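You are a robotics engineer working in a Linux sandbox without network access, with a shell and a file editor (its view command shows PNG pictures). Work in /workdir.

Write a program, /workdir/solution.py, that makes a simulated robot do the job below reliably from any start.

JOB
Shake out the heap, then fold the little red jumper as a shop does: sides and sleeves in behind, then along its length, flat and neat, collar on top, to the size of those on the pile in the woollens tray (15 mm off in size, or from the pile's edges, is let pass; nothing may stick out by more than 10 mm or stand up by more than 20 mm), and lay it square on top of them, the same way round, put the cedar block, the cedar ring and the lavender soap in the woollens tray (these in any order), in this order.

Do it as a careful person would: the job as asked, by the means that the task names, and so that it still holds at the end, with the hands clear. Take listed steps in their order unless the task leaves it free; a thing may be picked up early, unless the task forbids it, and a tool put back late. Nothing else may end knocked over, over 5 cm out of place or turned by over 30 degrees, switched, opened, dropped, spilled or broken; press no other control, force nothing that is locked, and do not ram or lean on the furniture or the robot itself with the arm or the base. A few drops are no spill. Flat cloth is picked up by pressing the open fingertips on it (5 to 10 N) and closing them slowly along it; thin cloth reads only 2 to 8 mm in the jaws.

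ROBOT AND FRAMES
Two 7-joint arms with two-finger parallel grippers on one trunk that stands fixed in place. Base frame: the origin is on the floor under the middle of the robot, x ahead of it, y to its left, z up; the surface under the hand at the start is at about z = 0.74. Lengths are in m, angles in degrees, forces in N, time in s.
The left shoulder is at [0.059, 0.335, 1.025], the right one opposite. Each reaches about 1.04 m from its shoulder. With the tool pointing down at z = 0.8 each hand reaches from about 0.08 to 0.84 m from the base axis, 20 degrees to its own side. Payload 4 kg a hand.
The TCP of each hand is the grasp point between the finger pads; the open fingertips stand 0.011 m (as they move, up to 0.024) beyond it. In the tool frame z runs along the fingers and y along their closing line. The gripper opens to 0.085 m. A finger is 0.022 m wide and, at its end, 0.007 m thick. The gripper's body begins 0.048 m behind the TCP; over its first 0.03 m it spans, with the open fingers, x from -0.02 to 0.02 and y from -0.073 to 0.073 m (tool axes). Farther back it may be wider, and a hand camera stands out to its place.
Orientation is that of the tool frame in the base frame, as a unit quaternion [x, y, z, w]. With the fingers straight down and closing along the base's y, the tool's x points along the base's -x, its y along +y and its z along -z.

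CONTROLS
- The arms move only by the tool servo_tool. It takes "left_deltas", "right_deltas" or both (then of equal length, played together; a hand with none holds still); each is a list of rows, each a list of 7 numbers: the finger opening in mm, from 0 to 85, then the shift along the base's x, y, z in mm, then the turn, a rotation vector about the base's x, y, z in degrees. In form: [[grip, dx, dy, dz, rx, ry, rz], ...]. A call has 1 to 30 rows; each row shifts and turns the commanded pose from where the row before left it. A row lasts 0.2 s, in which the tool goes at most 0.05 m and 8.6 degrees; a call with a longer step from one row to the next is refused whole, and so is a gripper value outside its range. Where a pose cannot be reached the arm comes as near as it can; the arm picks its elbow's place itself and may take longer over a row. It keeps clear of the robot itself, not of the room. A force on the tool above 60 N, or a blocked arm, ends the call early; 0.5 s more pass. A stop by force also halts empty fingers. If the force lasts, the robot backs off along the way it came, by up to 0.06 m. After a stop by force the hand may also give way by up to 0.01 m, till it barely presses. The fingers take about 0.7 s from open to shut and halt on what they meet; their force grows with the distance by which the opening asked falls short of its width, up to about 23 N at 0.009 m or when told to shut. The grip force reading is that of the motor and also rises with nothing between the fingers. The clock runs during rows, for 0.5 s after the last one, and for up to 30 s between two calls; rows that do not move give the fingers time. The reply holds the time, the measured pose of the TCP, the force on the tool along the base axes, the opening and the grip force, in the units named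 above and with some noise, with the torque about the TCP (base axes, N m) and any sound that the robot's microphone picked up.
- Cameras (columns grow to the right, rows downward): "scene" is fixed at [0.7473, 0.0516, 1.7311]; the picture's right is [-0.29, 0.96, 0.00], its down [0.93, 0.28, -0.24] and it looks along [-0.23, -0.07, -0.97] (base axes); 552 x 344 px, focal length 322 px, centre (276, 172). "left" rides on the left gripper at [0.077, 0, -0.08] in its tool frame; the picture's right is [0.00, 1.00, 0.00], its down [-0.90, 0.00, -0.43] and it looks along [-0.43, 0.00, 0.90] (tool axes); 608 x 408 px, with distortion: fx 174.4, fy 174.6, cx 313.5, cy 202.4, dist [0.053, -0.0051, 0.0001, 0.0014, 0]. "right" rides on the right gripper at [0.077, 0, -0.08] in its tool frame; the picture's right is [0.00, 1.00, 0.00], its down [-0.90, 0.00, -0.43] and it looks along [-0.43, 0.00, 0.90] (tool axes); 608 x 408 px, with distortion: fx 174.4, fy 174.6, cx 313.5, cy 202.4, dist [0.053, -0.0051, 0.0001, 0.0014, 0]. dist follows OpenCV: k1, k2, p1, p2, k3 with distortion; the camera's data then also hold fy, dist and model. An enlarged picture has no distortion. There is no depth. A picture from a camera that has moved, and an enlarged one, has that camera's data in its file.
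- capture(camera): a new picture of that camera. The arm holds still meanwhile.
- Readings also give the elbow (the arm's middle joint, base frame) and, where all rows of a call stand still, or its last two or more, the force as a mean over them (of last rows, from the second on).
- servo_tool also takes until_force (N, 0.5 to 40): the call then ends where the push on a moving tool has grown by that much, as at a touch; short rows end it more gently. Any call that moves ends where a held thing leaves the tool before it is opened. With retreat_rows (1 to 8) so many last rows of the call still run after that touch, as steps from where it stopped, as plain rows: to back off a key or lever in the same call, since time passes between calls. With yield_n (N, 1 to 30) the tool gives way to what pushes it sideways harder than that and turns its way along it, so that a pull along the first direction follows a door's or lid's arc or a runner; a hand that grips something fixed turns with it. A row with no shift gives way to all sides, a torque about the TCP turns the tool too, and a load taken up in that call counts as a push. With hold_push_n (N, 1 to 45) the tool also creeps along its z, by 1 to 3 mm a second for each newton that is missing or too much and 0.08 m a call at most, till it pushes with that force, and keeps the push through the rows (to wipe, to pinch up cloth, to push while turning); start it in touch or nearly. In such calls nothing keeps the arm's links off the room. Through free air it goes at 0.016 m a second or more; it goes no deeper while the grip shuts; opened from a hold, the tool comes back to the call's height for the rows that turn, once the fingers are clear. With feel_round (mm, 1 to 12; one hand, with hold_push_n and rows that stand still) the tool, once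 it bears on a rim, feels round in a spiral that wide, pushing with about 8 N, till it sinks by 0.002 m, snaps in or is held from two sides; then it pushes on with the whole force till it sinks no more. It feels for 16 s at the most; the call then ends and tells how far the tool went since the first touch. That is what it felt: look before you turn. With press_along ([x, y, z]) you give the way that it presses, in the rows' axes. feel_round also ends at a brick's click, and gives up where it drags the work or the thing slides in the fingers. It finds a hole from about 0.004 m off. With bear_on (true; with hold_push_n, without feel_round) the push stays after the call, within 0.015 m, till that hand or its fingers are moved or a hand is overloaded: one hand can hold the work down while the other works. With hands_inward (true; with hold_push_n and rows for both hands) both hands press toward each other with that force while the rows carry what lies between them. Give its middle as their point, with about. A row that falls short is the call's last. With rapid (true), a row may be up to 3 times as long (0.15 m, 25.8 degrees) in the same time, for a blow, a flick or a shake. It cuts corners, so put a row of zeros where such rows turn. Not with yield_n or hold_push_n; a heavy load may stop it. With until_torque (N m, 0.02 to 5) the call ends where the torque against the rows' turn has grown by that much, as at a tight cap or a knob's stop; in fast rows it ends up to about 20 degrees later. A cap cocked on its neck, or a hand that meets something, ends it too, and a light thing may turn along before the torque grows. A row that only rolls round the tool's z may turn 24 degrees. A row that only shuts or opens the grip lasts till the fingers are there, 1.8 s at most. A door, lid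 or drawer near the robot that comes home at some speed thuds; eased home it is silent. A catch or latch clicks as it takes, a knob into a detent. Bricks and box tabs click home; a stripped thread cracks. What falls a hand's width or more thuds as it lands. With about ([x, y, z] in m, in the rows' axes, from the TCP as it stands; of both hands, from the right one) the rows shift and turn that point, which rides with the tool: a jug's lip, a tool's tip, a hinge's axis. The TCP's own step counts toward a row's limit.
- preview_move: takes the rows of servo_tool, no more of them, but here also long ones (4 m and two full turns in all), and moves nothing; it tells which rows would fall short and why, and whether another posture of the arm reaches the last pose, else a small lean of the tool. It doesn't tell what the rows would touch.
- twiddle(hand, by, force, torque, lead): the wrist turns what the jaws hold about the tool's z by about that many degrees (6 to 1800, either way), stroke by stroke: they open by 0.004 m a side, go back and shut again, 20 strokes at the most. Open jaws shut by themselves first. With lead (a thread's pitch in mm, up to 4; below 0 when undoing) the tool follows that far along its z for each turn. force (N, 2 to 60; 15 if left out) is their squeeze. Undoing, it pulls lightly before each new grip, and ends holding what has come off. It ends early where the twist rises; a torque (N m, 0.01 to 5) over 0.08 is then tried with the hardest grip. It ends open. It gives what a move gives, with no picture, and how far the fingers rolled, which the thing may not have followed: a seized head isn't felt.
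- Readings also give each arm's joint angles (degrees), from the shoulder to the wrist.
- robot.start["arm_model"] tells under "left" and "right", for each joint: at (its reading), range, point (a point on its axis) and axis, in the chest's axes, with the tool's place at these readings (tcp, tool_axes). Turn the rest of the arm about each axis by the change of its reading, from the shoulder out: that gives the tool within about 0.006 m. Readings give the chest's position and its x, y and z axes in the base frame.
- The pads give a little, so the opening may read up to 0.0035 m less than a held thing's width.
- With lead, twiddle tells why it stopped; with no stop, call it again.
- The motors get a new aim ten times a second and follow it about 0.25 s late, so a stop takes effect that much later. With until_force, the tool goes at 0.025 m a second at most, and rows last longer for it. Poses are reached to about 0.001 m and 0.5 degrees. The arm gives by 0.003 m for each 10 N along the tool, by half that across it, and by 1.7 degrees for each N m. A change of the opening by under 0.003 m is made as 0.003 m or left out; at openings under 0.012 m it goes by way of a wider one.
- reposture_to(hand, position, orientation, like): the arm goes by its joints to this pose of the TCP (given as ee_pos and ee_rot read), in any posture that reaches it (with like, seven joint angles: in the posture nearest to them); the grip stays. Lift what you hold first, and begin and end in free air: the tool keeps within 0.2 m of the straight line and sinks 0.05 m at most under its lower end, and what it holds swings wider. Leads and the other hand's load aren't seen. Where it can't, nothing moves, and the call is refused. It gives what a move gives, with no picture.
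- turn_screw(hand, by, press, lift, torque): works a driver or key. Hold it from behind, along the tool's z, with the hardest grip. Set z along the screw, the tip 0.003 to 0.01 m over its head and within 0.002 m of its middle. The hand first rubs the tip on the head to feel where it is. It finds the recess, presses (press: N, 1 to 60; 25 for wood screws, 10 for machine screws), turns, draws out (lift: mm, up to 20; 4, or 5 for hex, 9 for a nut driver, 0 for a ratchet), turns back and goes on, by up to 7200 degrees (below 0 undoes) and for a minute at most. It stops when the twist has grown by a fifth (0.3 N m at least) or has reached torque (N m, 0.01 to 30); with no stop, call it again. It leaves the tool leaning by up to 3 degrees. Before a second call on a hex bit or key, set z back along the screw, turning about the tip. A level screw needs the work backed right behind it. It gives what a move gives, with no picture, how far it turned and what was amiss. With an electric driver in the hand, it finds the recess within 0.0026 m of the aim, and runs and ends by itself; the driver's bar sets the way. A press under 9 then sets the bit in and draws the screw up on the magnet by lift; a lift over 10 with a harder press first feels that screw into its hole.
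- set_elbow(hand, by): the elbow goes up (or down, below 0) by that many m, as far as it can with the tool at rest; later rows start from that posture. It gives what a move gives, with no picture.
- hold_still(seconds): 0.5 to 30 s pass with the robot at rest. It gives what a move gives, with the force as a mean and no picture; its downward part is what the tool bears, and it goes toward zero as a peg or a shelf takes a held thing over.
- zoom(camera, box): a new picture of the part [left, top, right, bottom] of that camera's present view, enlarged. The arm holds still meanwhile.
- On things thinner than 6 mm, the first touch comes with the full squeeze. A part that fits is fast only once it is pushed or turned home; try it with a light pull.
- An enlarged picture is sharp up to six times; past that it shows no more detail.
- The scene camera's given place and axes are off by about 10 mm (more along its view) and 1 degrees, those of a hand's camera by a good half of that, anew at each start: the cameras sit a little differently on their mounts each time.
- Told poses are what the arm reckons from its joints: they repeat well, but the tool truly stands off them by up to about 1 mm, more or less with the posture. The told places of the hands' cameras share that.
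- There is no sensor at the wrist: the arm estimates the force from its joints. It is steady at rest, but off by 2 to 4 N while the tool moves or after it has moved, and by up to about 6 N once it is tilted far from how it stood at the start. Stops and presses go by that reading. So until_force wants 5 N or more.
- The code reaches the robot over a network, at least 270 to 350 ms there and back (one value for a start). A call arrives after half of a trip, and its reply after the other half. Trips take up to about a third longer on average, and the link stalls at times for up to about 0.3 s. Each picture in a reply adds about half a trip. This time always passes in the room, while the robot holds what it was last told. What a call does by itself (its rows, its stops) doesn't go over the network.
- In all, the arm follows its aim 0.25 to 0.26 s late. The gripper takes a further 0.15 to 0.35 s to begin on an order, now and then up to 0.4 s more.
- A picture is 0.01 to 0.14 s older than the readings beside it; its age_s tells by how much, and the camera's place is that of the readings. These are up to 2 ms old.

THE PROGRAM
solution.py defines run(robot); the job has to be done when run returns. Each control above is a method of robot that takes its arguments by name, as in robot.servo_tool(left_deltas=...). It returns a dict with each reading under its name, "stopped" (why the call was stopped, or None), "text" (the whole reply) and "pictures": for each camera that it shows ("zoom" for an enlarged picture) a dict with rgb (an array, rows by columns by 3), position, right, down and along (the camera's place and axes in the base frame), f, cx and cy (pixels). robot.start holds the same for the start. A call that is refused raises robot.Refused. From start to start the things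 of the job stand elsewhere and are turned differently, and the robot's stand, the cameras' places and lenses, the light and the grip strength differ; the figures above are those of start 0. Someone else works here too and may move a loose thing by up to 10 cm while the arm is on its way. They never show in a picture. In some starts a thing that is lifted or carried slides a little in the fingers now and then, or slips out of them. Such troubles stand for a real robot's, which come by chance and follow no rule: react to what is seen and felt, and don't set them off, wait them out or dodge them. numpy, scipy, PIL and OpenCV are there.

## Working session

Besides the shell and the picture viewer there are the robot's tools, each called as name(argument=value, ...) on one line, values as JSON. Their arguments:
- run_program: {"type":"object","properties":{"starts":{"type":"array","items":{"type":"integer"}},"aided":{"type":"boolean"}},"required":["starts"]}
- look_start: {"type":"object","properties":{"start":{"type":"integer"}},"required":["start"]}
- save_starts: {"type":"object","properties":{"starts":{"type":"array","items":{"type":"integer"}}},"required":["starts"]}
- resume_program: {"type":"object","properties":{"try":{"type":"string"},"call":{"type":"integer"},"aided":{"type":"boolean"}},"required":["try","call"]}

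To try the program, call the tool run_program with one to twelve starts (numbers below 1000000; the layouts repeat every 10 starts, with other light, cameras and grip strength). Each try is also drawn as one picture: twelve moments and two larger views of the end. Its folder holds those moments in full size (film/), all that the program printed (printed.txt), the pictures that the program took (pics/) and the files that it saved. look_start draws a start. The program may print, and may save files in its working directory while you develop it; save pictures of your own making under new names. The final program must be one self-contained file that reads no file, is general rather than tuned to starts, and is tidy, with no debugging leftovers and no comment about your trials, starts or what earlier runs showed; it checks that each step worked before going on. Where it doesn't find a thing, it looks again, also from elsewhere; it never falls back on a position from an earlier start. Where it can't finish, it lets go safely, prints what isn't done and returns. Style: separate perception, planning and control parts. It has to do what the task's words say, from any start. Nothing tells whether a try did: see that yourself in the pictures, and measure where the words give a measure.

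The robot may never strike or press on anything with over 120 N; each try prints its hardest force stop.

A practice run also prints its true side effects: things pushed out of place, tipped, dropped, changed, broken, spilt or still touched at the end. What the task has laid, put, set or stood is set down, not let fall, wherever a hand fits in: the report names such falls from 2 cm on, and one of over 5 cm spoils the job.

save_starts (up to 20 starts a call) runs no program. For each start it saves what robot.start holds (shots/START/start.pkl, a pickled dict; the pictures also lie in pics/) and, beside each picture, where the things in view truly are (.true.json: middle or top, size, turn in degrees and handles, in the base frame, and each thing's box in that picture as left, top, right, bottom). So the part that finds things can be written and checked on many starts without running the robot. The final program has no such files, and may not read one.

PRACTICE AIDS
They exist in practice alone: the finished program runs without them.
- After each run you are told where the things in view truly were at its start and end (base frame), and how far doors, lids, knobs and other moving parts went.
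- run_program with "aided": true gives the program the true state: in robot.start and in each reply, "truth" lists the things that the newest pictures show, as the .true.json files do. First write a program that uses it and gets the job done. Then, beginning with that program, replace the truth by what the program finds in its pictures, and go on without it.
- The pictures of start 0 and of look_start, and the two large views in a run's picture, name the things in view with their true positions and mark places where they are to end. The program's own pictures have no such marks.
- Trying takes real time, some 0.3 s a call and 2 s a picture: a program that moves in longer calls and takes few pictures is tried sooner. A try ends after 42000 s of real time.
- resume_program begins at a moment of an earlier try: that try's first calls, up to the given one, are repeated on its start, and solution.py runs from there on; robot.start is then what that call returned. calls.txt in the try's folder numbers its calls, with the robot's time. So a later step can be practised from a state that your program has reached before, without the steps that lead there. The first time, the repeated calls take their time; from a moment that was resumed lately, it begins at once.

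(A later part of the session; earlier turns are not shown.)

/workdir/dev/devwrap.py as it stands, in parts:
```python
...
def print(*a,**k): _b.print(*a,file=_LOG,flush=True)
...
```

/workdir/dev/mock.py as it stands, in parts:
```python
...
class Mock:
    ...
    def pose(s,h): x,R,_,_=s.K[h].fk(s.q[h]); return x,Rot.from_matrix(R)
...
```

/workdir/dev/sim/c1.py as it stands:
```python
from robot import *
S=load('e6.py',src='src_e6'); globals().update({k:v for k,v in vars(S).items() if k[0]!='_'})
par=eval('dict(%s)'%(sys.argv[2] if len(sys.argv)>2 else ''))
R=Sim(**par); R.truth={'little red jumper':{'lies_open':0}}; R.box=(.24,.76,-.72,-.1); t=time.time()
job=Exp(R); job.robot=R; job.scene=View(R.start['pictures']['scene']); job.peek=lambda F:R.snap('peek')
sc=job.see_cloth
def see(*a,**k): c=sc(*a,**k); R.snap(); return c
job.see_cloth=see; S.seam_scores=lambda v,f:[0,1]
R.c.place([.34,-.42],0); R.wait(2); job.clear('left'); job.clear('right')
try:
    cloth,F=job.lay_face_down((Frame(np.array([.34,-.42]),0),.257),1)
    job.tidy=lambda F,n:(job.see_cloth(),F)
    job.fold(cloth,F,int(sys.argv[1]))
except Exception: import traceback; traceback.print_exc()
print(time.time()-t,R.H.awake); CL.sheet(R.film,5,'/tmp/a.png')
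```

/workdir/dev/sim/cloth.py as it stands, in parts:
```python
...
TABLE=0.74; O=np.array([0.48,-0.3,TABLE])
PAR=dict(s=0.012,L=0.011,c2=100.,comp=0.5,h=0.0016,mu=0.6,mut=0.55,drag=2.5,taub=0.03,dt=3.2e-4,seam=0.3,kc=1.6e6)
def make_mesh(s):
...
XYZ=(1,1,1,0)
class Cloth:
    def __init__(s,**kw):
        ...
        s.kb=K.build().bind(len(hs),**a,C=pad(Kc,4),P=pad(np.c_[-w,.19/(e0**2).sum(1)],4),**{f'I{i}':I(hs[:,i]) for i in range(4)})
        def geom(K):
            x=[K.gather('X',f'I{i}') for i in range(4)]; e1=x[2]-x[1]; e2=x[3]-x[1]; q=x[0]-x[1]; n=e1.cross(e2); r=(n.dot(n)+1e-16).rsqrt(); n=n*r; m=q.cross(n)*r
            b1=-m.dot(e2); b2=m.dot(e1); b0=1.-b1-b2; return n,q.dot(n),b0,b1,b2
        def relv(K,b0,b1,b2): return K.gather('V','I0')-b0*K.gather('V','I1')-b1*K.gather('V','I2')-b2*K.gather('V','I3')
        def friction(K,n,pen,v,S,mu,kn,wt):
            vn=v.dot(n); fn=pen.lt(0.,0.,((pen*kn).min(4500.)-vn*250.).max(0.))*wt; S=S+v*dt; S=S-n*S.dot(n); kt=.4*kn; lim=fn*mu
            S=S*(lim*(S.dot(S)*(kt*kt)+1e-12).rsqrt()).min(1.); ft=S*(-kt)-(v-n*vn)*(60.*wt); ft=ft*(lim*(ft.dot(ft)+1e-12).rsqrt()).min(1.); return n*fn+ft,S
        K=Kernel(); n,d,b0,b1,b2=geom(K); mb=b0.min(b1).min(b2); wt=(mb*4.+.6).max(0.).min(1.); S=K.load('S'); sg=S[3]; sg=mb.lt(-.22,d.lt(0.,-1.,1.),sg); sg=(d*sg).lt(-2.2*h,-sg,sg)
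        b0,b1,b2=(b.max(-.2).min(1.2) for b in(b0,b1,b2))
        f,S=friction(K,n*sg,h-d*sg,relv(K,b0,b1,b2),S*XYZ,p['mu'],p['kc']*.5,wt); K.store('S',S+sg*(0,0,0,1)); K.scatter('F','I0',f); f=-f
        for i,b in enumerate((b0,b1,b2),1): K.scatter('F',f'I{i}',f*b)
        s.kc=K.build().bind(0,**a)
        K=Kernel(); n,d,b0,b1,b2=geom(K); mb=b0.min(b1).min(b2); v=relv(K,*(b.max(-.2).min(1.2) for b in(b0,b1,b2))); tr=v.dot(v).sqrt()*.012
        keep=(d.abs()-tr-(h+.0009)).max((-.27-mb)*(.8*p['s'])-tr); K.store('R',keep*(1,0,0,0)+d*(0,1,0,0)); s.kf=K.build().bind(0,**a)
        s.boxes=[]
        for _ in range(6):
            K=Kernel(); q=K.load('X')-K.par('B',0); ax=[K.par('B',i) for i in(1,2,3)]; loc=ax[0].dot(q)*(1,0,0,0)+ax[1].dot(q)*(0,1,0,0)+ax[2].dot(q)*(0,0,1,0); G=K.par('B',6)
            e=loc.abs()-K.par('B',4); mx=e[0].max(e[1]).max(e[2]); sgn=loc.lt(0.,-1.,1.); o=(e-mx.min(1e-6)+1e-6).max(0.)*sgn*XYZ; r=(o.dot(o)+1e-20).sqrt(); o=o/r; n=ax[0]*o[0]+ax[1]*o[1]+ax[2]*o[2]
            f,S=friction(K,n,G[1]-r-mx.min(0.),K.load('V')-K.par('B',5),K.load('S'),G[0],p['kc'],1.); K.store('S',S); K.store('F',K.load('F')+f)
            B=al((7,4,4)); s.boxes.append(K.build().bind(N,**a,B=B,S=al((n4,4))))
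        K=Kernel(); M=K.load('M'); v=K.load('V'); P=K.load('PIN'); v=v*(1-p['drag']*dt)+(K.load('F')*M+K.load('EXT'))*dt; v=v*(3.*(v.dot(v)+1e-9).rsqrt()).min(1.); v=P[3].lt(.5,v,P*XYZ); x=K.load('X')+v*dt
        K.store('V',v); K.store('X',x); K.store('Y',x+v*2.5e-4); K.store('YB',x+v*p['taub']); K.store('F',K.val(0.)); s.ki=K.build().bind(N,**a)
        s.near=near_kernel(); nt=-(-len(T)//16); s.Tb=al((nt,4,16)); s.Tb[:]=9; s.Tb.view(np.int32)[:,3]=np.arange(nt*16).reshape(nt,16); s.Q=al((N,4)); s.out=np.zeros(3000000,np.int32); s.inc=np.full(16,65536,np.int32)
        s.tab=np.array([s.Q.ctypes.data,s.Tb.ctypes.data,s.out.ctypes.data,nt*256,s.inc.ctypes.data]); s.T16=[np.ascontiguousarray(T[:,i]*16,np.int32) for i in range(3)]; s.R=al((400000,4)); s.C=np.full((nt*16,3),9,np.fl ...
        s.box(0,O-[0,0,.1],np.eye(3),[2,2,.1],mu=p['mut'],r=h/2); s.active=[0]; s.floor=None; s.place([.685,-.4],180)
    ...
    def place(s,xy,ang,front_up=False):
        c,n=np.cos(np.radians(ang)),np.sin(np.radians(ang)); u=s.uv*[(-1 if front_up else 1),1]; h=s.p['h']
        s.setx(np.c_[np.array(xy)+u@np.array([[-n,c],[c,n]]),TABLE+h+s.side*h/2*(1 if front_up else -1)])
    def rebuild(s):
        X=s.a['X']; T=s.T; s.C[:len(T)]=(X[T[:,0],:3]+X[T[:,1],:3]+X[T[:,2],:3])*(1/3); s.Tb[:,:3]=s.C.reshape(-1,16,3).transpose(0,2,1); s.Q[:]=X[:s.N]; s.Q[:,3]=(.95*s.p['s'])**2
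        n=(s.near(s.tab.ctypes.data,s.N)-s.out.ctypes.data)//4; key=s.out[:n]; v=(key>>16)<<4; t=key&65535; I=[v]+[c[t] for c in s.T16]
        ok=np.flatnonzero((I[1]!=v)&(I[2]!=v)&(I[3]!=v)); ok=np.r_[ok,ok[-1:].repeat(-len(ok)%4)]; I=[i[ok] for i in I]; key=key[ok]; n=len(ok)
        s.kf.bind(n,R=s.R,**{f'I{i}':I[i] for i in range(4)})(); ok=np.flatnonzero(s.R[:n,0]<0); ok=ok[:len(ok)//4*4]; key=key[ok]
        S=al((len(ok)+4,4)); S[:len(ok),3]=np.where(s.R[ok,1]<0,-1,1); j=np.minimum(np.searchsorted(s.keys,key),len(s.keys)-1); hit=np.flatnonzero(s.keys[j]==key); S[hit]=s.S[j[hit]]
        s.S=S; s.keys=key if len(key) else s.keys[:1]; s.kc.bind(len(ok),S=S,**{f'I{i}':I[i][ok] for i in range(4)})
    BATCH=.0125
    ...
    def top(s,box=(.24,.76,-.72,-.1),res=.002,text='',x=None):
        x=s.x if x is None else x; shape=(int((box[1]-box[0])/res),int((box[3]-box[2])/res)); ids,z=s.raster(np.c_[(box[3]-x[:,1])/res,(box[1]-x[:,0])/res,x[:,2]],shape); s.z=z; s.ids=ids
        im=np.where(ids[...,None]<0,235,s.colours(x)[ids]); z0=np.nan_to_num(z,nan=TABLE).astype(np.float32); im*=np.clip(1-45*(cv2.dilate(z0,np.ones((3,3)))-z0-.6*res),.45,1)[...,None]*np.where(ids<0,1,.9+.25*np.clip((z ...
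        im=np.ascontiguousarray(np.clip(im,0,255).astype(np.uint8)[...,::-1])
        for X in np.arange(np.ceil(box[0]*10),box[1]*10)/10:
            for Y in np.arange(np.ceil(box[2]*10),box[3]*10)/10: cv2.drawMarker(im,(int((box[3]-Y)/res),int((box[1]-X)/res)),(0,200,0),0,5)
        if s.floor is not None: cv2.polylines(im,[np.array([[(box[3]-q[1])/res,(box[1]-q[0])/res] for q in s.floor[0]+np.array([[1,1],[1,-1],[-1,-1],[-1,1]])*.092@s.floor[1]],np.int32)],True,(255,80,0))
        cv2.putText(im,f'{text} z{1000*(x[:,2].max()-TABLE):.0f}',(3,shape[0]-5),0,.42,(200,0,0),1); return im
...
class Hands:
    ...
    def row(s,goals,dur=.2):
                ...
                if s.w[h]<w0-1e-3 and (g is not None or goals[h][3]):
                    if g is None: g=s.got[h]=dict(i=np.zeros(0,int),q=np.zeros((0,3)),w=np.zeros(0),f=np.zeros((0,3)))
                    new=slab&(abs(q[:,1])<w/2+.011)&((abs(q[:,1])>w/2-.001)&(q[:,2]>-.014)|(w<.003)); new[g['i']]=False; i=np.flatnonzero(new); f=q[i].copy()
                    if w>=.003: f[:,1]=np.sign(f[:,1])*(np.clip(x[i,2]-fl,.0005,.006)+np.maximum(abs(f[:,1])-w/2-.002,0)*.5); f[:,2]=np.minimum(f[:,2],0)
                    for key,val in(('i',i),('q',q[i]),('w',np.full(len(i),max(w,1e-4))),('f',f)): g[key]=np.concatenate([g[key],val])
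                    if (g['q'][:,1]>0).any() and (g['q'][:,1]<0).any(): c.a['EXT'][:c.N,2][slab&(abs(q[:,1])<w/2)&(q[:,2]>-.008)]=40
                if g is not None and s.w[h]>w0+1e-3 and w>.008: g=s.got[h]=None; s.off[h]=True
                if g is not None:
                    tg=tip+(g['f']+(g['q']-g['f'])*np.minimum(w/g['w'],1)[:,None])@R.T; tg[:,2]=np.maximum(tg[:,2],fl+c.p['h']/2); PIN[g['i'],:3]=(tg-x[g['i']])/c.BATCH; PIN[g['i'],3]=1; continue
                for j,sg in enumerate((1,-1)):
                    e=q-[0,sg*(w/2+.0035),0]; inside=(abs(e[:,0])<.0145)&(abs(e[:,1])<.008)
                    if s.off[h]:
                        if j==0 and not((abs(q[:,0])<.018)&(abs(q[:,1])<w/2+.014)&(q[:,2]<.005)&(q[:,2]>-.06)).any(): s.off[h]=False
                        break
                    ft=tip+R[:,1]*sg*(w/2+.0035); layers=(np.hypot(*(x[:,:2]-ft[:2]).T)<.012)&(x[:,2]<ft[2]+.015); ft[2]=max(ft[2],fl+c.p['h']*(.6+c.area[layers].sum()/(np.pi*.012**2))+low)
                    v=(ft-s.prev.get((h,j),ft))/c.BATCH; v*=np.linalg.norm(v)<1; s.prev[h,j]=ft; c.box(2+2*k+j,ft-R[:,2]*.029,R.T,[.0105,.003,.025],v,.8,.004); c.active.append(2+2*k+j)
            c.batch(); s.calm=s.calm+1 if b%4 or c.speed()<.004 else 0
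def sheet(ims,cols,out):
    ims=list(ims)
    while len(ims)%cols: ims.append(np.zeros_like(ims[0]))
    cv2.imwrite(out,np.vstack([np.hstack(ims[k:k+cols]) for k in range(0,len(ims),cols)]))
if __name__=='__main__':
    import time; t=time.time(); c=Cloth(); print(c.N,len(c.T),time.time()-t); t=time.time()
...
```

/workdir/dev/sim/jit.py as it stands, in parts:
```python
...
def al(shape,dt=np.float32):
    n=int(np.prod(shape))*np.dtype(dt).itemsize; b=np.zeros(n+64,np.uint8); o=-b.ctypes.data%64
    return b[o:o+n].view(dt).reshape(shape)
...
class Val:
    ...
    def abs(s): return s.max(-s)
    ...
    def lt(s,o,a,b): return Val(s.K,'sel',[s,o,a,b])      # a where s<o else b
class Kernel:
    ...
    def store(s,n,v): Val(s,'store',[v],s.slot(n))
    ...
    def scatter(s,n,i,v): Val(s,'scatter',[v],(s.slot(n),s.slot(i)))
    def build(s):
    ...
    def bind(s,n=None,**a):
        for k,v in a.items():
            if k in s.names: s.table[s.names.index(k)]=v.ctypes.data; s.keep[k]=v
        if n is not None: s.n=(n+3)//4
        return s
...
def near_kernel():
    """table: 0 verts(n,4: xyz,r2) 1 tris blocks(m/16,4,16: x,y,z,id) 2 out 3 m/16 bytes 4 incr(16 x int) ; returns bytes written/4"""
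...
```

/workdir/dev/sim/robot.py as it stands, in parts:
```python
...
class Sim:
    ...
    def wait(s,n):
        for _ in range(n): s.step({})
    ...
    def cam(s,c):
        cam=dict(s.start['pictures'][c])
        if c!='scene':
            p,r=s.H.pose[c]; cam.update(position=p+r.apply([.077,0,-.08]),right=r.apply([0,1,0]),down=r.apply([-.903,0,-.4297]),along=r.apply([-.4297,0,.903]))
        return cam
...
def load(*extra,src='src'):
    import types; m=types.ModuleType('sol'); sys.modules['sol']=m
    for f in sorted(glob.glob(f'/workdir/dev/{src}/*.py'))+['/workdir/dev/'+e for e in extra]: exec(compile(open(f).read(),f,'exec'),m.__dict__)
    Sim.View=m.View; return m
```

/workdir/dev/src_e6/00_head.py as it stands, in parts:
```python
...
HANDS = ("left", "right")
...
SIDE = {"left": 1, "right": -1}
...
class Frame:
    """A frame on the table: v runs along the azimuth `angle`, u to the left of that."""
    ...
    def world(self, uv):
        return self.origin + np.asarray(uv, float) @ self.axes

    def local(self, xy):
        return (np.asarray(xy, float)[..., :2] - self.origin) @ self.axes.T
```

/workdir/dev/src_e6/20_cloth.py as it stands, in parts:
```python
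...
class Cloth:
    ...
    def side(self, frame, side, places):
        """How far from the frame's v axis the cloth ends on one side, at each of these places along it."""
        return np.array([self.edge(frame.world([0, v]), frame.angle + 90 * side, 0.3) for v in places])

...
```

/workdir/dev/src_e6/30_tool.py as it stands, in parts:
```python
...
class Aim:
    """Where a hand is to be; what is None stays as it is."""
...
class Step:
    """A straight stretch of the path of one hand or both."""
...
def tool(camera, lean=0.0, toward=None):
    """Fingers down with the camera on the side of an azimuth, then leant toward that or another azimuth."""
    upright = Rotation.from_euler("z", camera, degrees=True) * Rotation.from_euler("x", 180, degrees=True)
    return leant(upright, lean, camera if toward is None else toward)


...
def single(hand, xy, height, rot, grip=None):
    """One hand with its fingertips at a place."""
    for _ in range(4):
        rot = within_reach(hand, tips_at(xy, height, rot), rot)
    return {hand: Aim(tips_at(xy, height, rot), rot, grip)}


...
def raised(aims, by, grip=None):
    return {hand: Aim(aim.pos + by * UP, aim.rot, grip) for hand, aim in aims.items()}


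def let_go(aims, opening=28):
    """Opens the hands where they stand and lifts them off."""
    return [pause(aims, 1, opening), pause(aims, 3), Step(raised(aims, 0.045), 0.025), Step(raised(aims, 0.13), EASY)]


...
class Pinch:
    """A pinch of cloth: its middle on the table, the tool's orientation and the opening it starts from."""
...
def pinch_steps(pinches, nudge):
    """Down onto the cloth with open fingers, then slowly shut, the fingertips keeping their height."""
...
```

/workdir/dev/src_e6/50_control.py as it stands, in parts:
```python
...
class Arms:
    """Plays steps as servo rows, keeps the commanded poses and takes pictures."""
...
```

View /tmp/a.png

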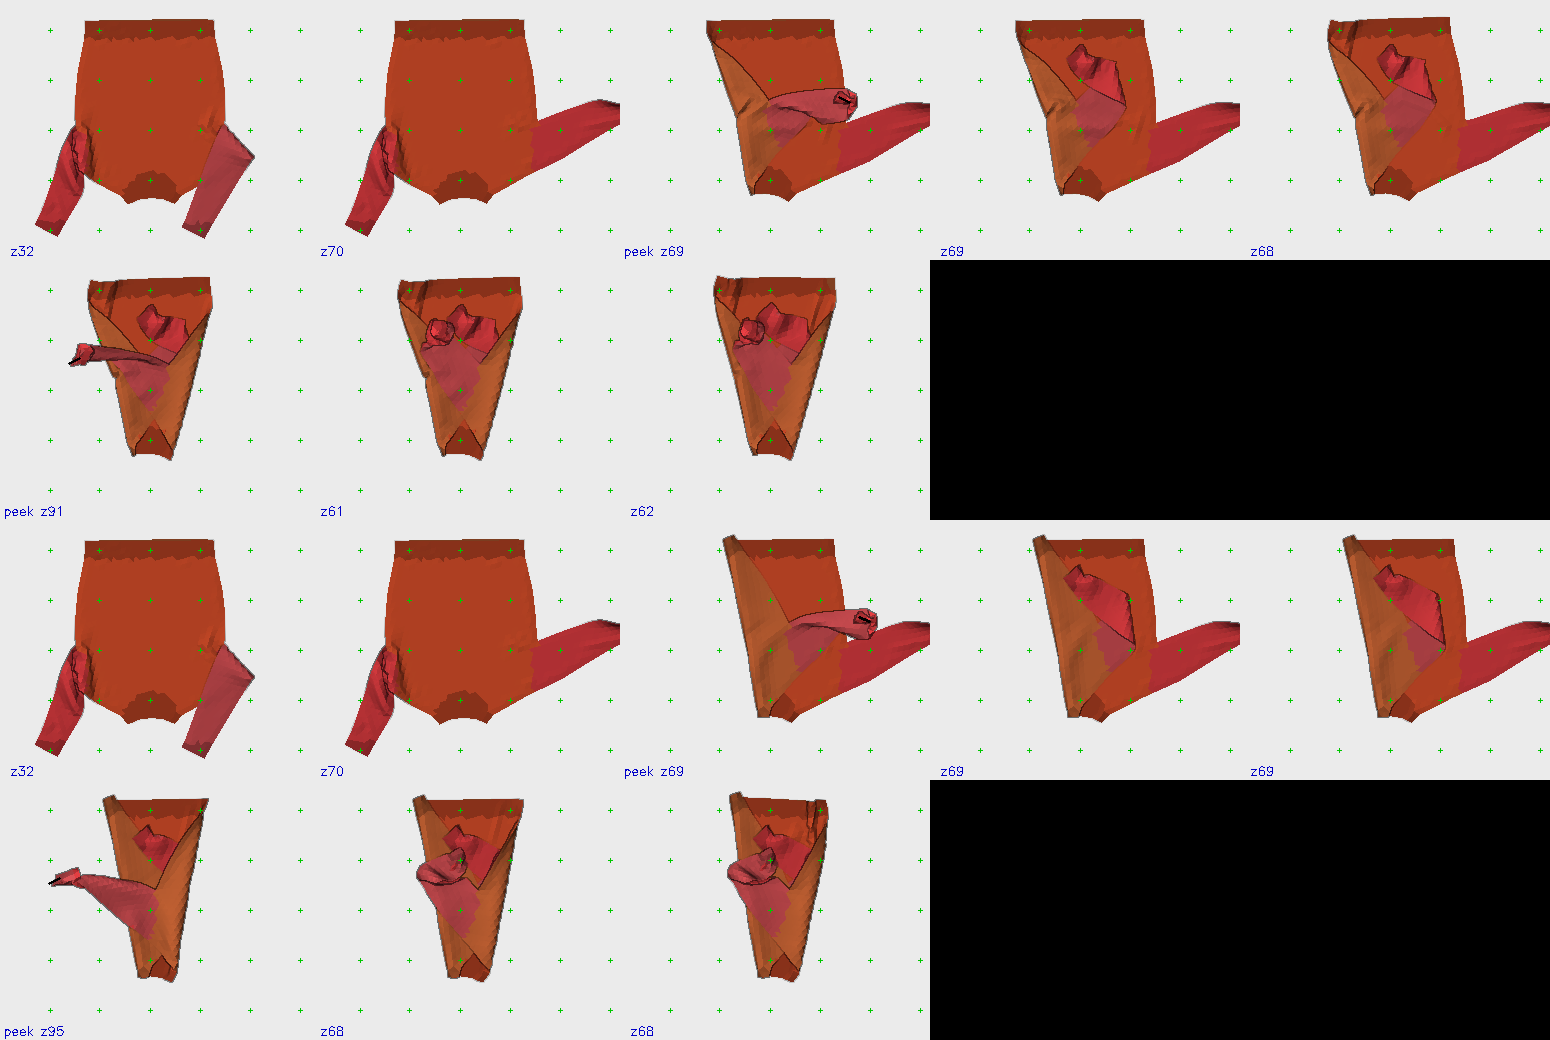

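```bash
cd /workdir/dev/sim; export OMP_NUM_THREADS=1; python - <<'E'
s=open('cloth.py').read()
old=s[s.index("        K=Kernel(); n,d,b0,b1,b2=geom(K); mb=b0.min(b1).min(b2); wt="):s.index("        K=Kernel(); n,d,b0,b1,b2=geom(K); mb=b0.min(b1).min(b2); v=relv")]
new='''        K=Kernel(); n,d,b0,b1,b2=geom(K); mb=b0.min(b1).min(b2); wt=(mb*4.+.6).max(0.).min(1.); S=K.load('S'); s0=S[3]; sg=mb.lt(-.22,d.lt(0.,-1.,1.),s0); sg=(d*sg).lt(-p['flip']*h,-sg,sg); sg=s0.lt(-1.5,-1.,sg)
        b0,b1,b2=(b.max(-.2).min(1.2) for b in(b0,b1,b2))
        f,S=friction(K,n*sg,(h-d*sg).min(1.3*h),relv(K,b0,b1,b2),S*XYZ,(d*sg).lt(0.,0.,p['mu']),p['kc']*.5,wt); K.store('S',S+s0.lt(-1.5,s0,sg)*(0,0,0,1)); K.scatter('F','I0',f); f=-f
        for i,b in enumerate((b0,b1,b2),1): K.scatter('F',f'I{i}',f*b)
        s.kc=K.build().bind(0,**a)
'''
s=s.replace(old,new).replace("kc=1.6e6)","kc=1.6e6,flip=1.0)")
old=s[s.index("        s.kf.bind(n,R=s.R"):s.index("        s.S=S; s.keys=")]
new='''        s.kf.bind(n,R=s.R,**{f'I{i}':I[i] for i in range(4)})(); v=key>>16; t=key&65535; dd=s.uvc[v]-s.tc[t]; dd=dd.real**2+dd.imag**2; known=(s.side32[v]*s.ts32[t]<0)&(dd<(.75*s.p['s'])**2)
        keep=(s.R[:n,0]<0)|known&(s.R[:n,1]>0)
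        if s.ghost.any(): keep&=known|~((dd<.05**2)&(s.ghost[v]>0))
        ok=np.flatnonzero(keep); ok=ok[:len(ok)//4*4]; key=key[ok]
        S=al((len(ok)+4,4)); S[:len(ok),3]=np.where(s.R[ok,1]<0,-1,1); j=np.minimum(np.searchsorted(s.keys,key),len(s.keys)-1); hit=np.flatnonzero(s.keys[j]==key); S[hit]=s.S[j[hit]]; S[:len(ok),3][known[ok]]=-2; s.ghost=np.maximum(s.ghost-1,0)
'''
s=s.replace(old,new)
s=s.replace("        s.near=near_kernel();","        s.uvc=(uv@[1,1j]).astype(np.complex64); s.tc=s.uvc[T].mean(1); s.side32=s.side.astype(np.int8); s.ts32=s.tside.astype(np.int8); s.ghost=np.zeros(N,int)\n        s.near=near_kernel();")
s=s.replace("PIN[g['i'],3]=1; continue","PIN[g['i'],3]=1; c.ghost[(abs(q[:,0])<.025)&(abs(q[:,1])<w/2+.01)&(abs(q[:,2]+.015)<.025)]=10; continue")
open('cloth.py','w').write(s)
E
(python c1.py 6 "c2=60" | tail -1; cp /tmp/a.png /tmp/a1.png) ; python c1.py 6 "c2=35,L=0.0095,comp=1" | tail -1; python -c "
import cv2,numpy as np; cv2.imwrite('/tmp/a.png',np.vstack([cv2.imread('/tmp/a1.png'),cv2.imread('/tmp/a.png')]))"; grep -n "^cuff\|^body\|fold var\| T \[" ../../runs/011_start6/log.txt | tail -16 | cut -c1-220
```

```text
49.98144292831421 69.40800000000043
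51.33600974082947 70.00800000000044
192:[167] capture right T [[0.645,-0.381,0.746],[0.609,-0.411,0.769],[0.431,-0.394,0.751],[0.436,-0.417,0.745]] [0.362, -0.378, 0.742] 0.39 0.784
202:[173] capture right T [[0.649,-0.369,0.746],[0.614,-0.402,0.768],[0.433,-0.394,0.751],[0.44,-0.417,0.745]] [0.364, -0.382, 0.742] 0.4 0.783
212:[179] capture right T [[0.652,-0.356,0.746],[0.618,-0.392,0.768],[0.437,-0.394,0.751],[0.446,-0.417,0.745]] [0.368, -0.386, 0.742] 0.39 0.783
225:[188] capture right T [[0.524,-0.354,0.77],[0.574,-0.398,0.754],[0.447,-0.395,0.753],[0.458,-0.417,0.745]] [0.38, -0.391, 0.742] 0.25 0.789
243:[203] capture left T [[0.402,0.046,0.849],[0.432,0.038,0.811],[0.483,0.027,0.843],[0.45,-0.03,0.85]] [0.47, -0.063, 0.776] 0.22 0.866
247:[206] capture left T [[0.402,0.046,0.849],[0.432,0.038,0.811],[0.483,0.027,0.843],[0.45,-0.03,0.85]] [0.47, -0.063, 0.776] 0.22 0.866
259:[218] capture left T [[0.4,0.049,0.842],[0.432,0.038,0.811],[0.483,0.025,0.831],[0.443,-0.035,0.844]] [0.466, -0.065, 0.771] 0.22 0.861
263:[221] capture left T [[0.4,0.049,0.842],[0.432,0.038,0.811],[0.483,0.025,0.831],[0.443,-0.035,0.844]] [0.466, -0.065, 0.771] 0.22 0.861
267:[225] capture left T [[0.4,0.049,0.842],[0.432,0.038,0.811],[0.483,0.025,0.831],[0.443,-0.035,0.844]] [0.466, -0.065, 0.771] 0.22 0.861
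270:[227] capture left T [[0.4,0.049,0.842],[0.432,0.038,0.811],[0.483,0.025,0.831],[0.443,-0.035,0.844]] [0.466, -0.065, 0.771] 0.22 0.861
280:[237] capture left T [[0.4,0.049,0.842],[0.432,0.038,0.811],[0.483,0.025,0.831],[0.443,-0.035,0.844]] [0.466, -0.065, 0.771] 0.22 0.861
283:[239] capture left T [[0.4,0.049,0.842],[0.432,0.038,0.811],[0.483,0.025,0.831],[0.443,-0.035,0.844]] [0.466, -0.065, 0.771] 0.22 0.861
289:[245] capture left T [[0.4,0.049,0.842],[0.432,0.038,0.811],[0.483,0.025,0.831],[0.443,-0.035,0.844]] [0.466, -0.065, 0.771] 0.22 0.861
292:[247] capture left T [[0.4,0.049,0.842],[0.432,0.038,0.811],[0.483,0.025,0.831],[0.443,-0.035,0.844]] [0.466, -0.065, 0.771] 0.22 0.861
304:[258] capture left T [[0.4,0.049,0.842],[0.432,0.038,0.811],[0.483,0.025,0.831],[0.443,-0.035,0.844]] [0.466, -0.065, 0.771] 0.22 0.861
307:[260] capture left T [[0.4,0.049,0.842],[0.432,0.038,0.811],[0.483,0.025,0.831],[0.443,-0.035,0.844]] [0.466, -0.065, 0.771] 0.22 0.861
```

View /tmp/a.png

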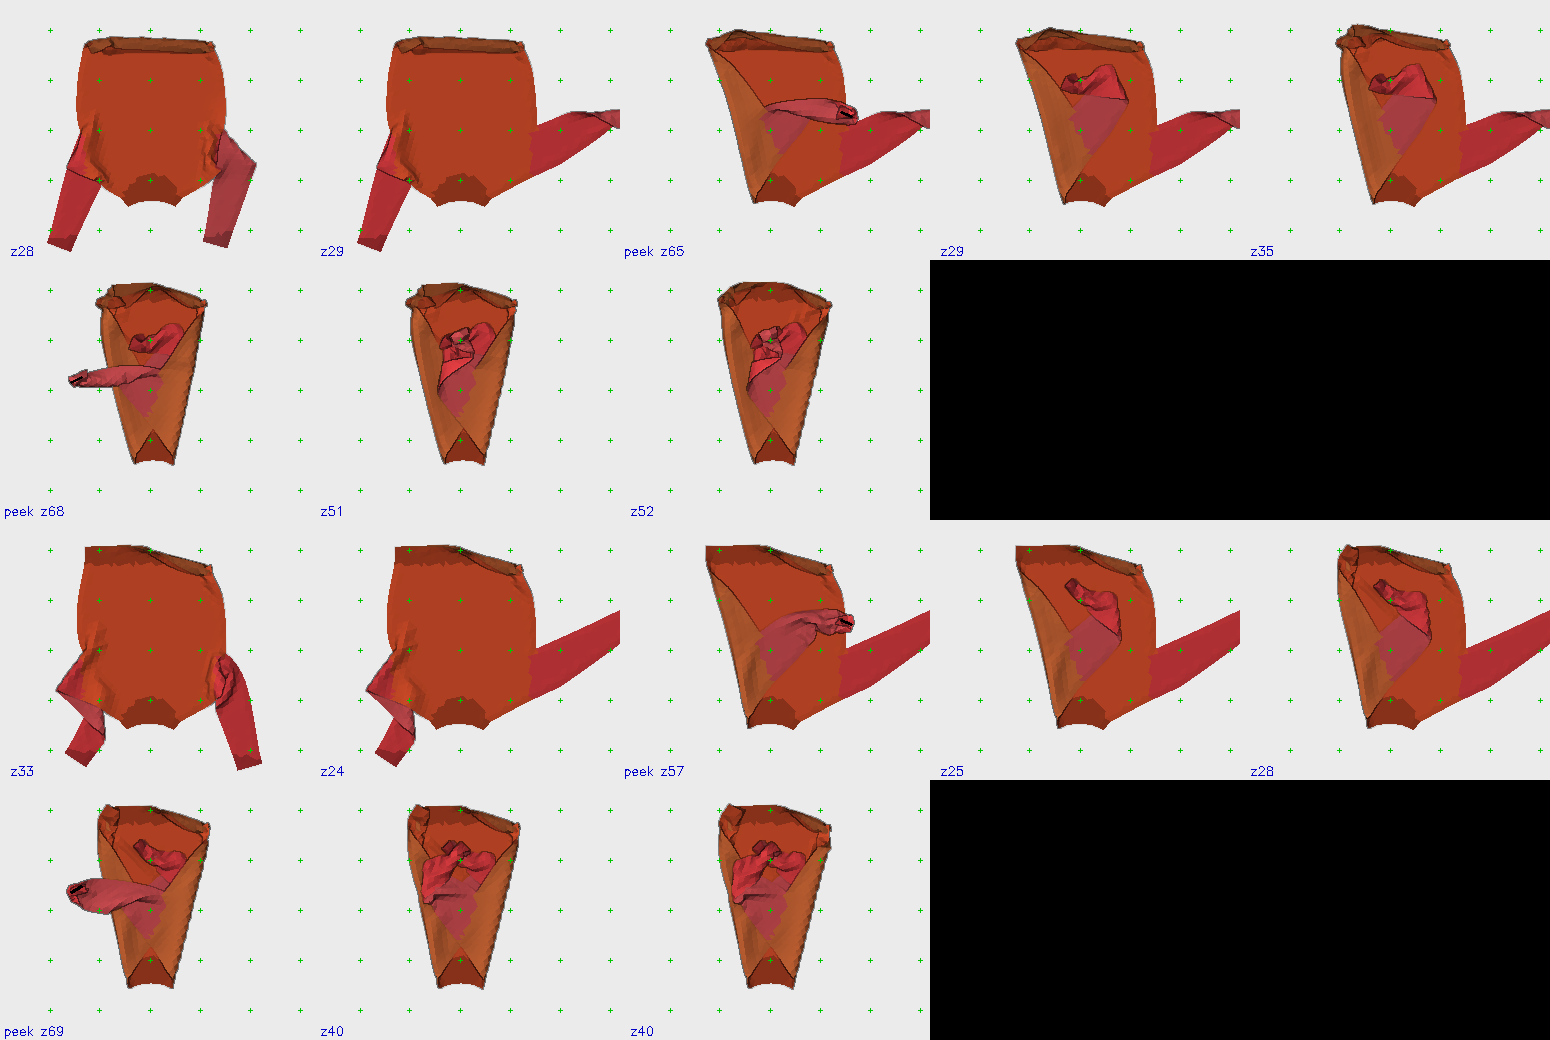

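```bash
cd /workdir/dev/sim; export OMP_NUM_THREADS=1; sed -i 's/L=0.011,c2=100.,comp=0.5/L=0.0105,c2=60.,comp=0.7/' cloth.py; cat > lab.py <<'E'
"""Ideal hands (no reach limits) in the jumper's own frame."""
from robot import *
import multiprocessing as mp, traceback
S=load(src='src_e6'); globals().update({k:v for k,v in vars(S).items() if k[0]!='_'})
S.within_reach=lambda h,p,r:r; S.yaw=lambda h,a:0
np.set_printoptions(precision=3,suppress=True,linewidth=200)
class Lab:
    def __init__(s,front_up=False,**par):
        s.R=R=Sim(**par); s.c=R.c; s.F=Frame(np.array([.3,-.4]),0); R.c.place(s.F.origin,0,front_up); R.box=(.26,.70,-.62,-.18); R.res=.00175; R.wait(2); s.a=Arms(R); s.cam={}; s.info=[]
    def jump(s,aims):
        for h,a in aims.items(): s.R.H.pose[h]=(a.pos,a.rot); s.R.H.w[h]=s.R.g[h]=a.grip; s.a.aim[h]=a
        s.R.H.prev={}
    def pinch(s,floor=-.003,**hands):
        """hand=(u,v,camera azimuth,opening[,roll])"""
        P={h[0]=='l' and 'left' or 'right':Pinch(s.F.world(a[:2]),tool(a[2])*Rotation.from_euler('x',a[4] if len(a)>4 else 0,degrees=True),a[3],0,floor) for h,a in hands.items()}
        st=pinch_steps(P,0); s.jump(raised(st[0].aims,.03,st[0].aims[list(P)[0]].grip)); 
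        for h,p in P.items(): s.R.H.w[h]=s.R.g[h]=s.a.aim[h].grip=p.opening
        s.a.go(*st[1:-1],longest=30,touching=True); s.cam.update({h[0]=='l' and 'left' or 'right':a[2] for h,a in hands.items()})
    def go(s,speed=.04,**hands):
        """hand=[(u,v,h[,camera[,lean,toward]]),...]"""
        steps=[]
        for k in range(len(next(iter(hands.values())))):
            aims={}
            for h,pts in hands.items():
                h=h[0]=='l' and 'left' or 'right'; p=pts[k]
                if len(p)>3: s.cam[h]=p[3]
                aims.update(single(h,s.F.world(p[:2]),p[2],tool(s.cam[h],*p[4:])))
            steps.append(Step(aims,speed))
        s.a.go(*steps,longest=30)
    def free(s,which='lr',opening=28):
        hs=[h for h in HANDS if h[0] in which and s.a.aim[h].grip==0]; s.a.go(*let_go({h:s.a.aim[h] for h in hs},opening)[:3],longest=30)
        s.jump({h:Aim(np.array([.5,.4*SIDE[h],1.2]),tool(0),40.) for h in hs}); s.R.wait(1)
    def snap(s,t=''): s.R.snap(t)
    def uv(s): return s.F.local(s.c.x)
    def where(s,u,v):
        i=np.argsort(np.hypot(*(s.c.uv-[u,v]).T))[:2]; return s.uv()[i].mean(0)
    def edge(s,side,v,d=.008): q=s.uv(); return (side*q[abs(q[:,1]-v)<d,0]).max()
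    def end(s,way,u,d=.008): q=s.uv(); return way*(way*q[abs(q[:,0]-u)<d,1]).max()
    def packet(s,base=0):
        c=s.c; q=s.uv(); c.top((.0,1.,-.9,.3),.002); z=c.z[cv2.erode((c.ids>=0).astype(np.uint8),np.ones((7,7)))>0]-TABLE-base
        t=f'{1000*np.ptp(q[:,0]):.0f}x{1000*np.ptp(q[:,1]):.0f} h{1000*np.percentile(z,10):.0f}/{1000*np.median(z):.0f}'; s.snap(t); return t
    def length_fold(s,to=.35,cam=90):
        e=[s.edge(1,.02),s.edge(-1,.02)]; uL,uR=e[0]-.022,-e[1]+.022; vL,vR=s.end(-1,uL)+.012,s.end(-1,uR)+.012
        s.pinch(l=(uL,vL,-90,40),r=(uR,vR,90,40)); v0=(vL+vR)/2; to-=.012; m=(v0+to)/2; d=(to-v0)/2
        pts=[(v0+.3*d,.42*d),(v0+.7*d,.78*d),(m+.1*d,.9*d),(m+.55*d,.5*d+.01),(to,.025)]
        s.go(l=[(uL,*p) for p in pts],r=[(uR,*p) for p in pts]); s.free()
    def turn_over(s):
        uL,uR=s.edge(1,.3)-.02,-s.edge(-1,.3)+.02; vL,vR=s.end(1,uL)-.02,s.end(1,uR)-.02
        s.pinch(l=(uL,vL,-90,56),r=(uR,vR,90,56)); v=(vL+vR)/2
        pts=[(v-.04,.07),(v-.12,.15),(v-.14,.2),(.25,.2),(.25,.16),(.18,.09),(.095,.025)]
        s.go(l=[(uL,*p) for p in pts],r=[(uR,*p) for p in pts]); s.free(opening=40)
def _one(job):
    f,kw=job; kw=dict(kw); L=Lab(**kw.pop('par',{})); t=time.time()
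    try: r=f(L,**kw)
    except Exception: r=traceback.format_exc()
    print(f.__name__,job[1],r,f'({time.time()-t:.0f}s)',flush=True); return L.R.film
def runall(jobs,cols=None,out='/tmp/a.png'):
    with mp.Pool(2) as p: films=p.map(_one,jobs,1)
    cols=cols or max(map(len,films)); ims=[]
    for f in films: ims+=f+[np.zeros_like(f[0])]*(-len(f)%cols)
    CL.sheet(ims,cols,out)
E
cat > x1.py <<'E'
from lab import *
def tri(u0,line,end=None,last=.015,k=(.35,.7,1,1.3,1.65,2)):
    d=u0-line; return [(u0-t*d,min(t,2-t)*d*.97+last*t/2+(.1*d if t<1 else 0)*(t<.9)) for t in k]
def side2(L,sd,W=.093,Wh=.08,back=None):
    hc=L.where(sd*.1285,.012); L.pinch(l=(sd*.352,.152,sd*120,60),r=(hc[0]-sd*.012,.014,0,36))
    A=tri(.352,W); B=tri(sd*hc[0]-.012,Wh)
    if back:
        A=A[:-1]+[(2*W-.352+back*.5,back*.5+.02)]
    L.go(l=[(sd*u,.152,h) for u,h in A],r=[(sd*u,.014,h+.004) for u,h in B],speed=.05)
    if back: L.go(l=[(sd*(2*W-.352+back*1.2),.152,.07),(sd*(2*W-.352+2*back),.152,.025)])
    L.free(opening=36); L.snap()
def A(L,b1=None,b2=.085):
    side2(L,1,back=b1); side2(L,-1,back=b2); L.length_fold(); L.packet(); L.turn_over(); return L.packet()
def B(L):
    for sd in(1,-1):
        L.pinch(l=(sd*.15,.29,0,40),r=(sd*.116,.014,0,36)); a=tri(.15,.093); b=tri(.116,.08)
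        L.go(l=[(sd*u,.29,h) for u,h in a],r=[(sd*u,.014,h+.004) for u,h in b]); L.free(); L.snap()
        c=L.where(sd*.355,.15); L.pinch(l=(*c,sd*120,60)); L.go(l=[(sd*.2,.09,.05,sd*140),(sd*.12,.04,.05,sd*160),(sd*.04,.03,.02,sd*180)]); L.free(opening=40); L.snap()
    L.length_fold(); L.packet(); L.turn_over(); return L.packet()
def C(L):
    for sd in(1,-1):
        L.pinch(l=(sd*.352,.152,sd*120,60)); L.go(l=[(sd*u,.152,h) for u,h in tri(.352,.15)],speed=.05); L.free(opening=36); L.snap()
    for sd in(1,-1):
        e=L.edge(sd,.28); L.pinch(l=(sd*(e-.014),.28,0,44),r=(sd*.116,.014,0,36)); a=tri(e-.014,.088); b=tri(.116,.08)
        L.go(l=[(sd*u,.28,h+.004) for u,h in a],r=[(sd*u,.014,h+.004) for u,h in b]); L.free(); L.snap()
    L.length_fold(); L.packet(); L.turn_over(); return L.packet()
if __name__=='__main__': runall([(A,{}),(A,dict(b1=.085)),(B,{}),(C,{})])
E
python x1.py
```

```text
A {} 241x159 h8/36 (25s)
A {'b1': 0.085} 231x152 h15/36 (28s)
B {} 279x109 h24/40 (30s)
C {} 292x115 h19/30 (33s)
```

View /tmp/a.png

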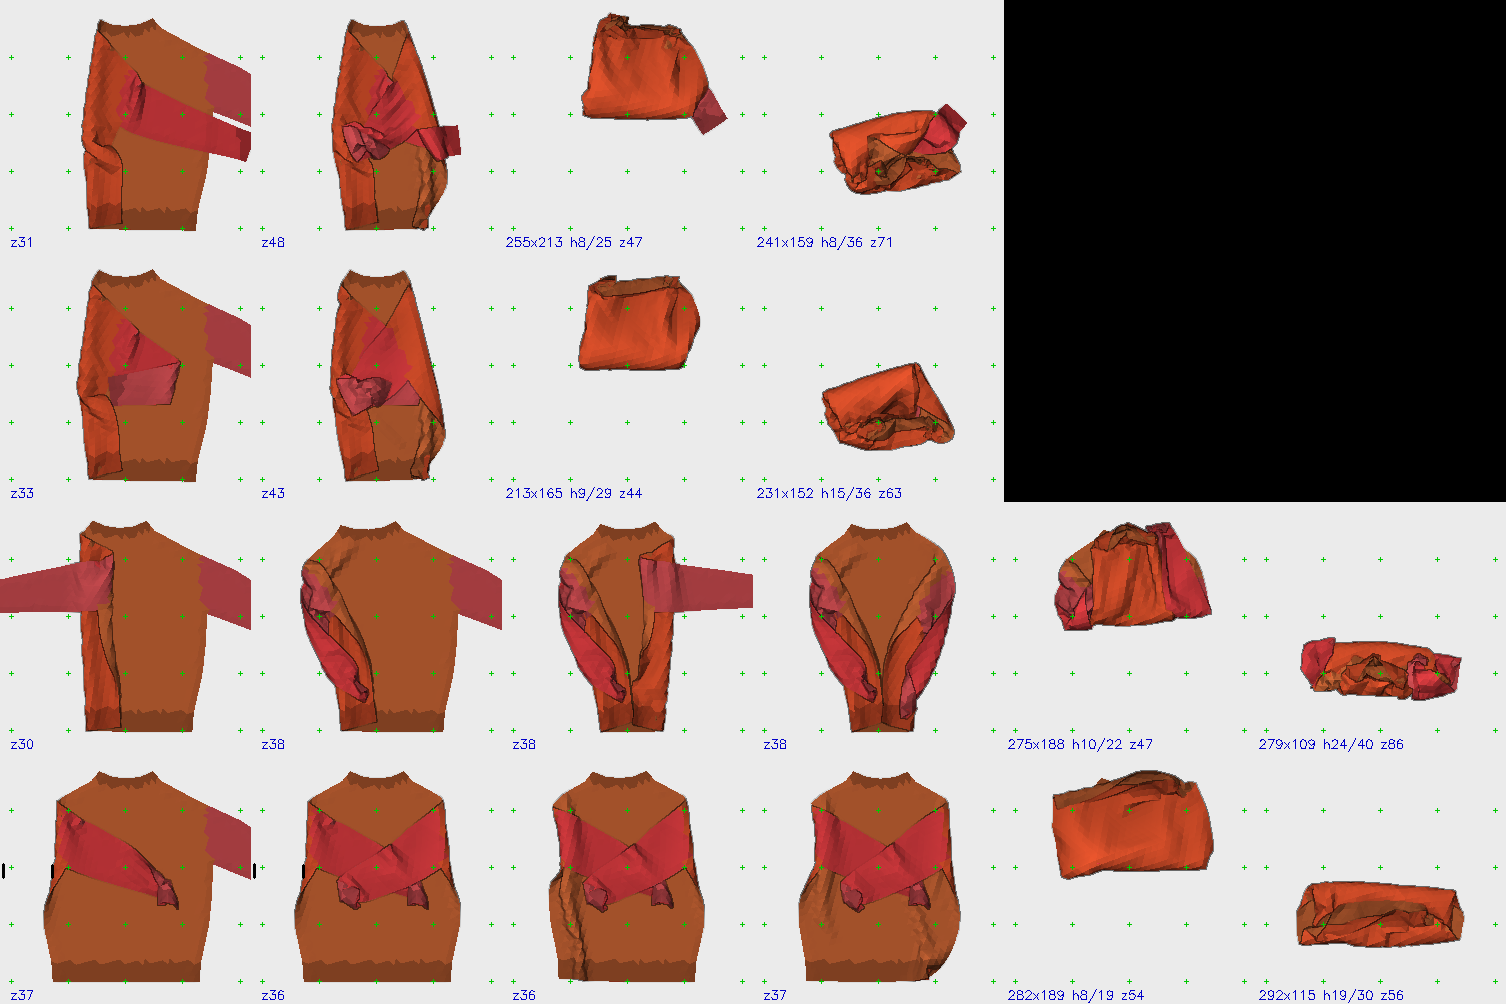

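```bash
cd /workdir/dev/sim; export OMP_NUM_THREADS=1; cat > x2.py <<'E'
from lab import *
from x1 import tri
def jap(L,W=.09,Wh=.085,r1=.365,r2=.19,sp=.04,pull=.0,a=.0,end=.0):
    L.pinch(l=(W,.322,0,44),r=(Wh,.014,0,40))
    def go(pts,speed): L.go(l=[(u,.322+pull,h) for u,h in pts],r=[(u,.014-pull,h) for u,h in pts],speed=speed)
    go([(.07,.12),(0,.32),(-.03,.52)],.07); L.R.wait(4)
    u1=-.09+(r1-r2)
    go([(u1-(.48-r1),.48),(u1,r1),(-.09,r2),(.09+end,.02)],sp); L.free(); L.snap('jap')
def ridge(L,v=.18,op=44):
    uL,uR=L.edge(1,v)-.014,-L.edge(-1,v)+.014; L.pinch(l=(uL,v,-90,op),r=(uR,v,90,op))
    pts=[(v,.22),(.33,.22),(.33,.17),(.25,.09),(.165,.02)]
    L.go(l=[(uL,*p) for p in pts[:2]],r=[(uR,*p) for p in pts[:2]]); L.R.wait(3); L.snap('hang'); L.go(l=[(uL,*p) for p in pts[2:]],r=[(uR,*p) for p in pts[2:]]); L.free(); return L.packet()
def J(L,**k): jap(L,**k); return ridge(L)
def G2(L,ue=.255,ve=.215,W=.097):
    for sd in(1,-1):
        hc=L.where(sd*.1285,.012); L.pinch(l=(sd*ue,ve,sd*30,44),r=(hc[0]-sd*.012,.014,0,36))
        A=tri(ue,W,last=.02); B=tri(sd*hc[0]-.012,.08)
        L.go(l=[(sd*u,ve,h) for u,h in A],r=[(sd*u,.014,h+.004) for u,h in B],speed=.04); L.free(); L.snap()
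    L.length_fold(); return L.packet()
if __name__=='__main__':
    up=dict(front_up=True)
    runall([(J,dict(par=up)),(J,dict(par=up,r2=.21,r1=.385,pull=.008)),(G2,{}),(G2,dict(ve=.20,ue=.245))])
E
python x2.py
```

```text
J {'par': {'front_up': True}} 195x197 h7/23 (16s)
J {'par': {'front_up': True}, 'r2': 0.21, 'r1': 0.385, 'pull': 0.008} 242x201 h5/17 (16s)
G2 {'ve': 0.2, 'ue': 0.245} 176x178 h21/38 (18s)
G2 {} 176x169 h12/32 (19s)
```

View /tmp/a.png

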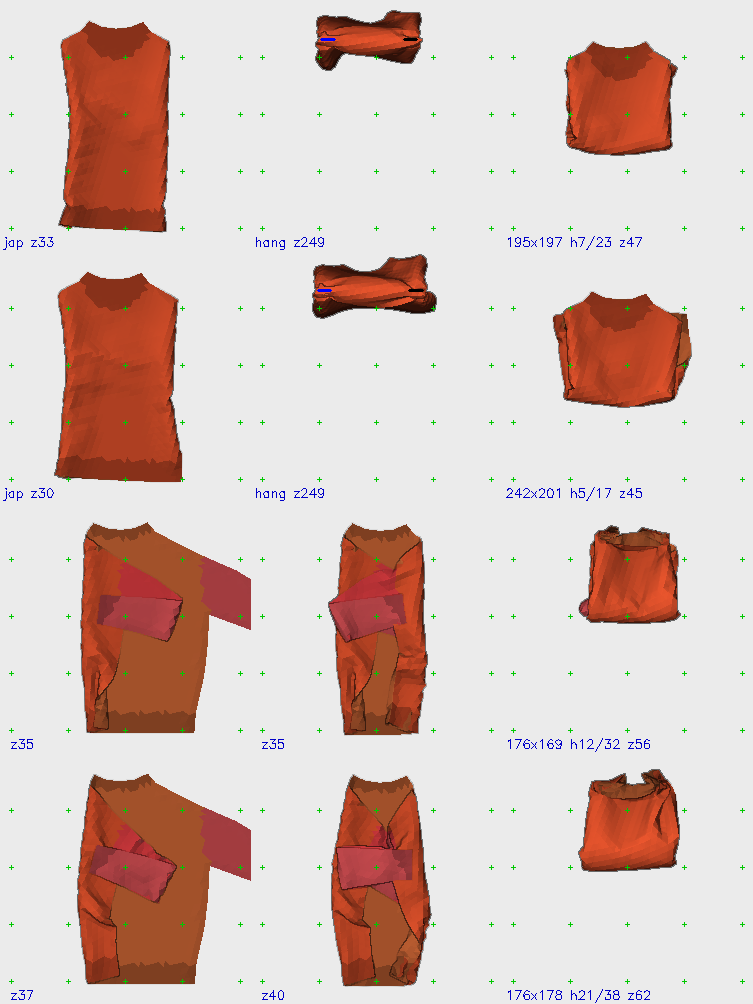

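```bash
cd /workdir/dev/sim; export OMP_NUM_THREADS=1; cat >> lab.py <<'E'
def under(s):
    x=s.c.x.copy(); x[:,2]=2*TABLE+.04-x[:,2]; s.R.film.append(s.c.top(s.R.box,s.R.res,'under',x))
def heights(s,base=0):
    s.c.top(s.R.box,s.R.res); z=np.nan_to_num(s.c.z-TABLE-base); s.R.film.append(cv2.applyColorMap(np.clip(z/.05*255,0,255).astype(np.uint8),cv2.COLORMAP_TURBO))
def side(s,axis=0):
    x=s.c.x; c=x.mean(0); b=s.R.box; y=np.c_[b[0]+.03+x[:,2]-TABLE,(b[2]+b[3])/2+x[:,axis]-c[axis],TABLE+.2+x[:,1-axis]-c[1-axis]]; s.R.film.append(s.c.top(b,s.R.res,'side',y))
Lab.under=under; Lab.heights=heights; Lab.side=side
E
cat > x3.py <<'E'
from lab import *
from x2 import jap
def ridge(L,v=.18,op=44,inset=.014,start=.33,h0=.17):
    uL,uR=L.edge(1,v)-inset,-L.edge(-1,v)+inset; L.pinch(l=(uL,v,-90,op),r=(uR,v,90,op))
    pts=[(v,.22),(start,.22),(start,h0),(start-.08,.09),(.165,.02)]
    L.go(l=[(uL,*p) for p in pts[:2]],r=[(uR,*p) for p in pts[:2]]); L.R.wait(3); L.side(0); L.side(1); L.go(l=[(uL,*p) for p in pts[2:]],r=[(uR,*p) for p in pts[2:]]); L.free(); r=L.packet(); L.under(); L.heights(); return r
def J(L,**k): jap(L,**k); L.under(); L.heights(); return ridge(L)
if __name__=='__main__':
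    up=dict(front_up=True); 
    runall([(J,dict(par=up)),(J,dict(par=up,r2=.175,r1=.35,W=.088,Wh=.078)),(J,dict(par=dict(up,L=.013,c2=100),r2=.175,r1=.35,W=.088,Wh=.078)),(J,dict(par=dict(up,L=.009,c2=35),r2=.175,r1=.35,W=.088,Wh=.078))])
E
python x3.py
```

```text
J {'par': {'front_up': True}, 'r2': 0.175, 'r1': 0.35, 'W': 0.088, 'Wh': 0.078} 240x199 h4/20 (16s)
J {'par': {'front_up': True}} 195x197 h7/23 (16s)
J {'par': {'front_up': True, 'L': 0.009, 'c2': 35}, 'r2': 0.175, 'r1': 0.35, 'W': 0.088, 'Wh': 0.078} 222x196 h6/17 (16s)
J {'par': {'front_up': True, 'L': 0.013, 'c2': 100}, 'r2': 0.175, 'r1': 0.35, 'W': 0.088, 'Wh': 0.078} 199x376 h18/42 (25s)
```

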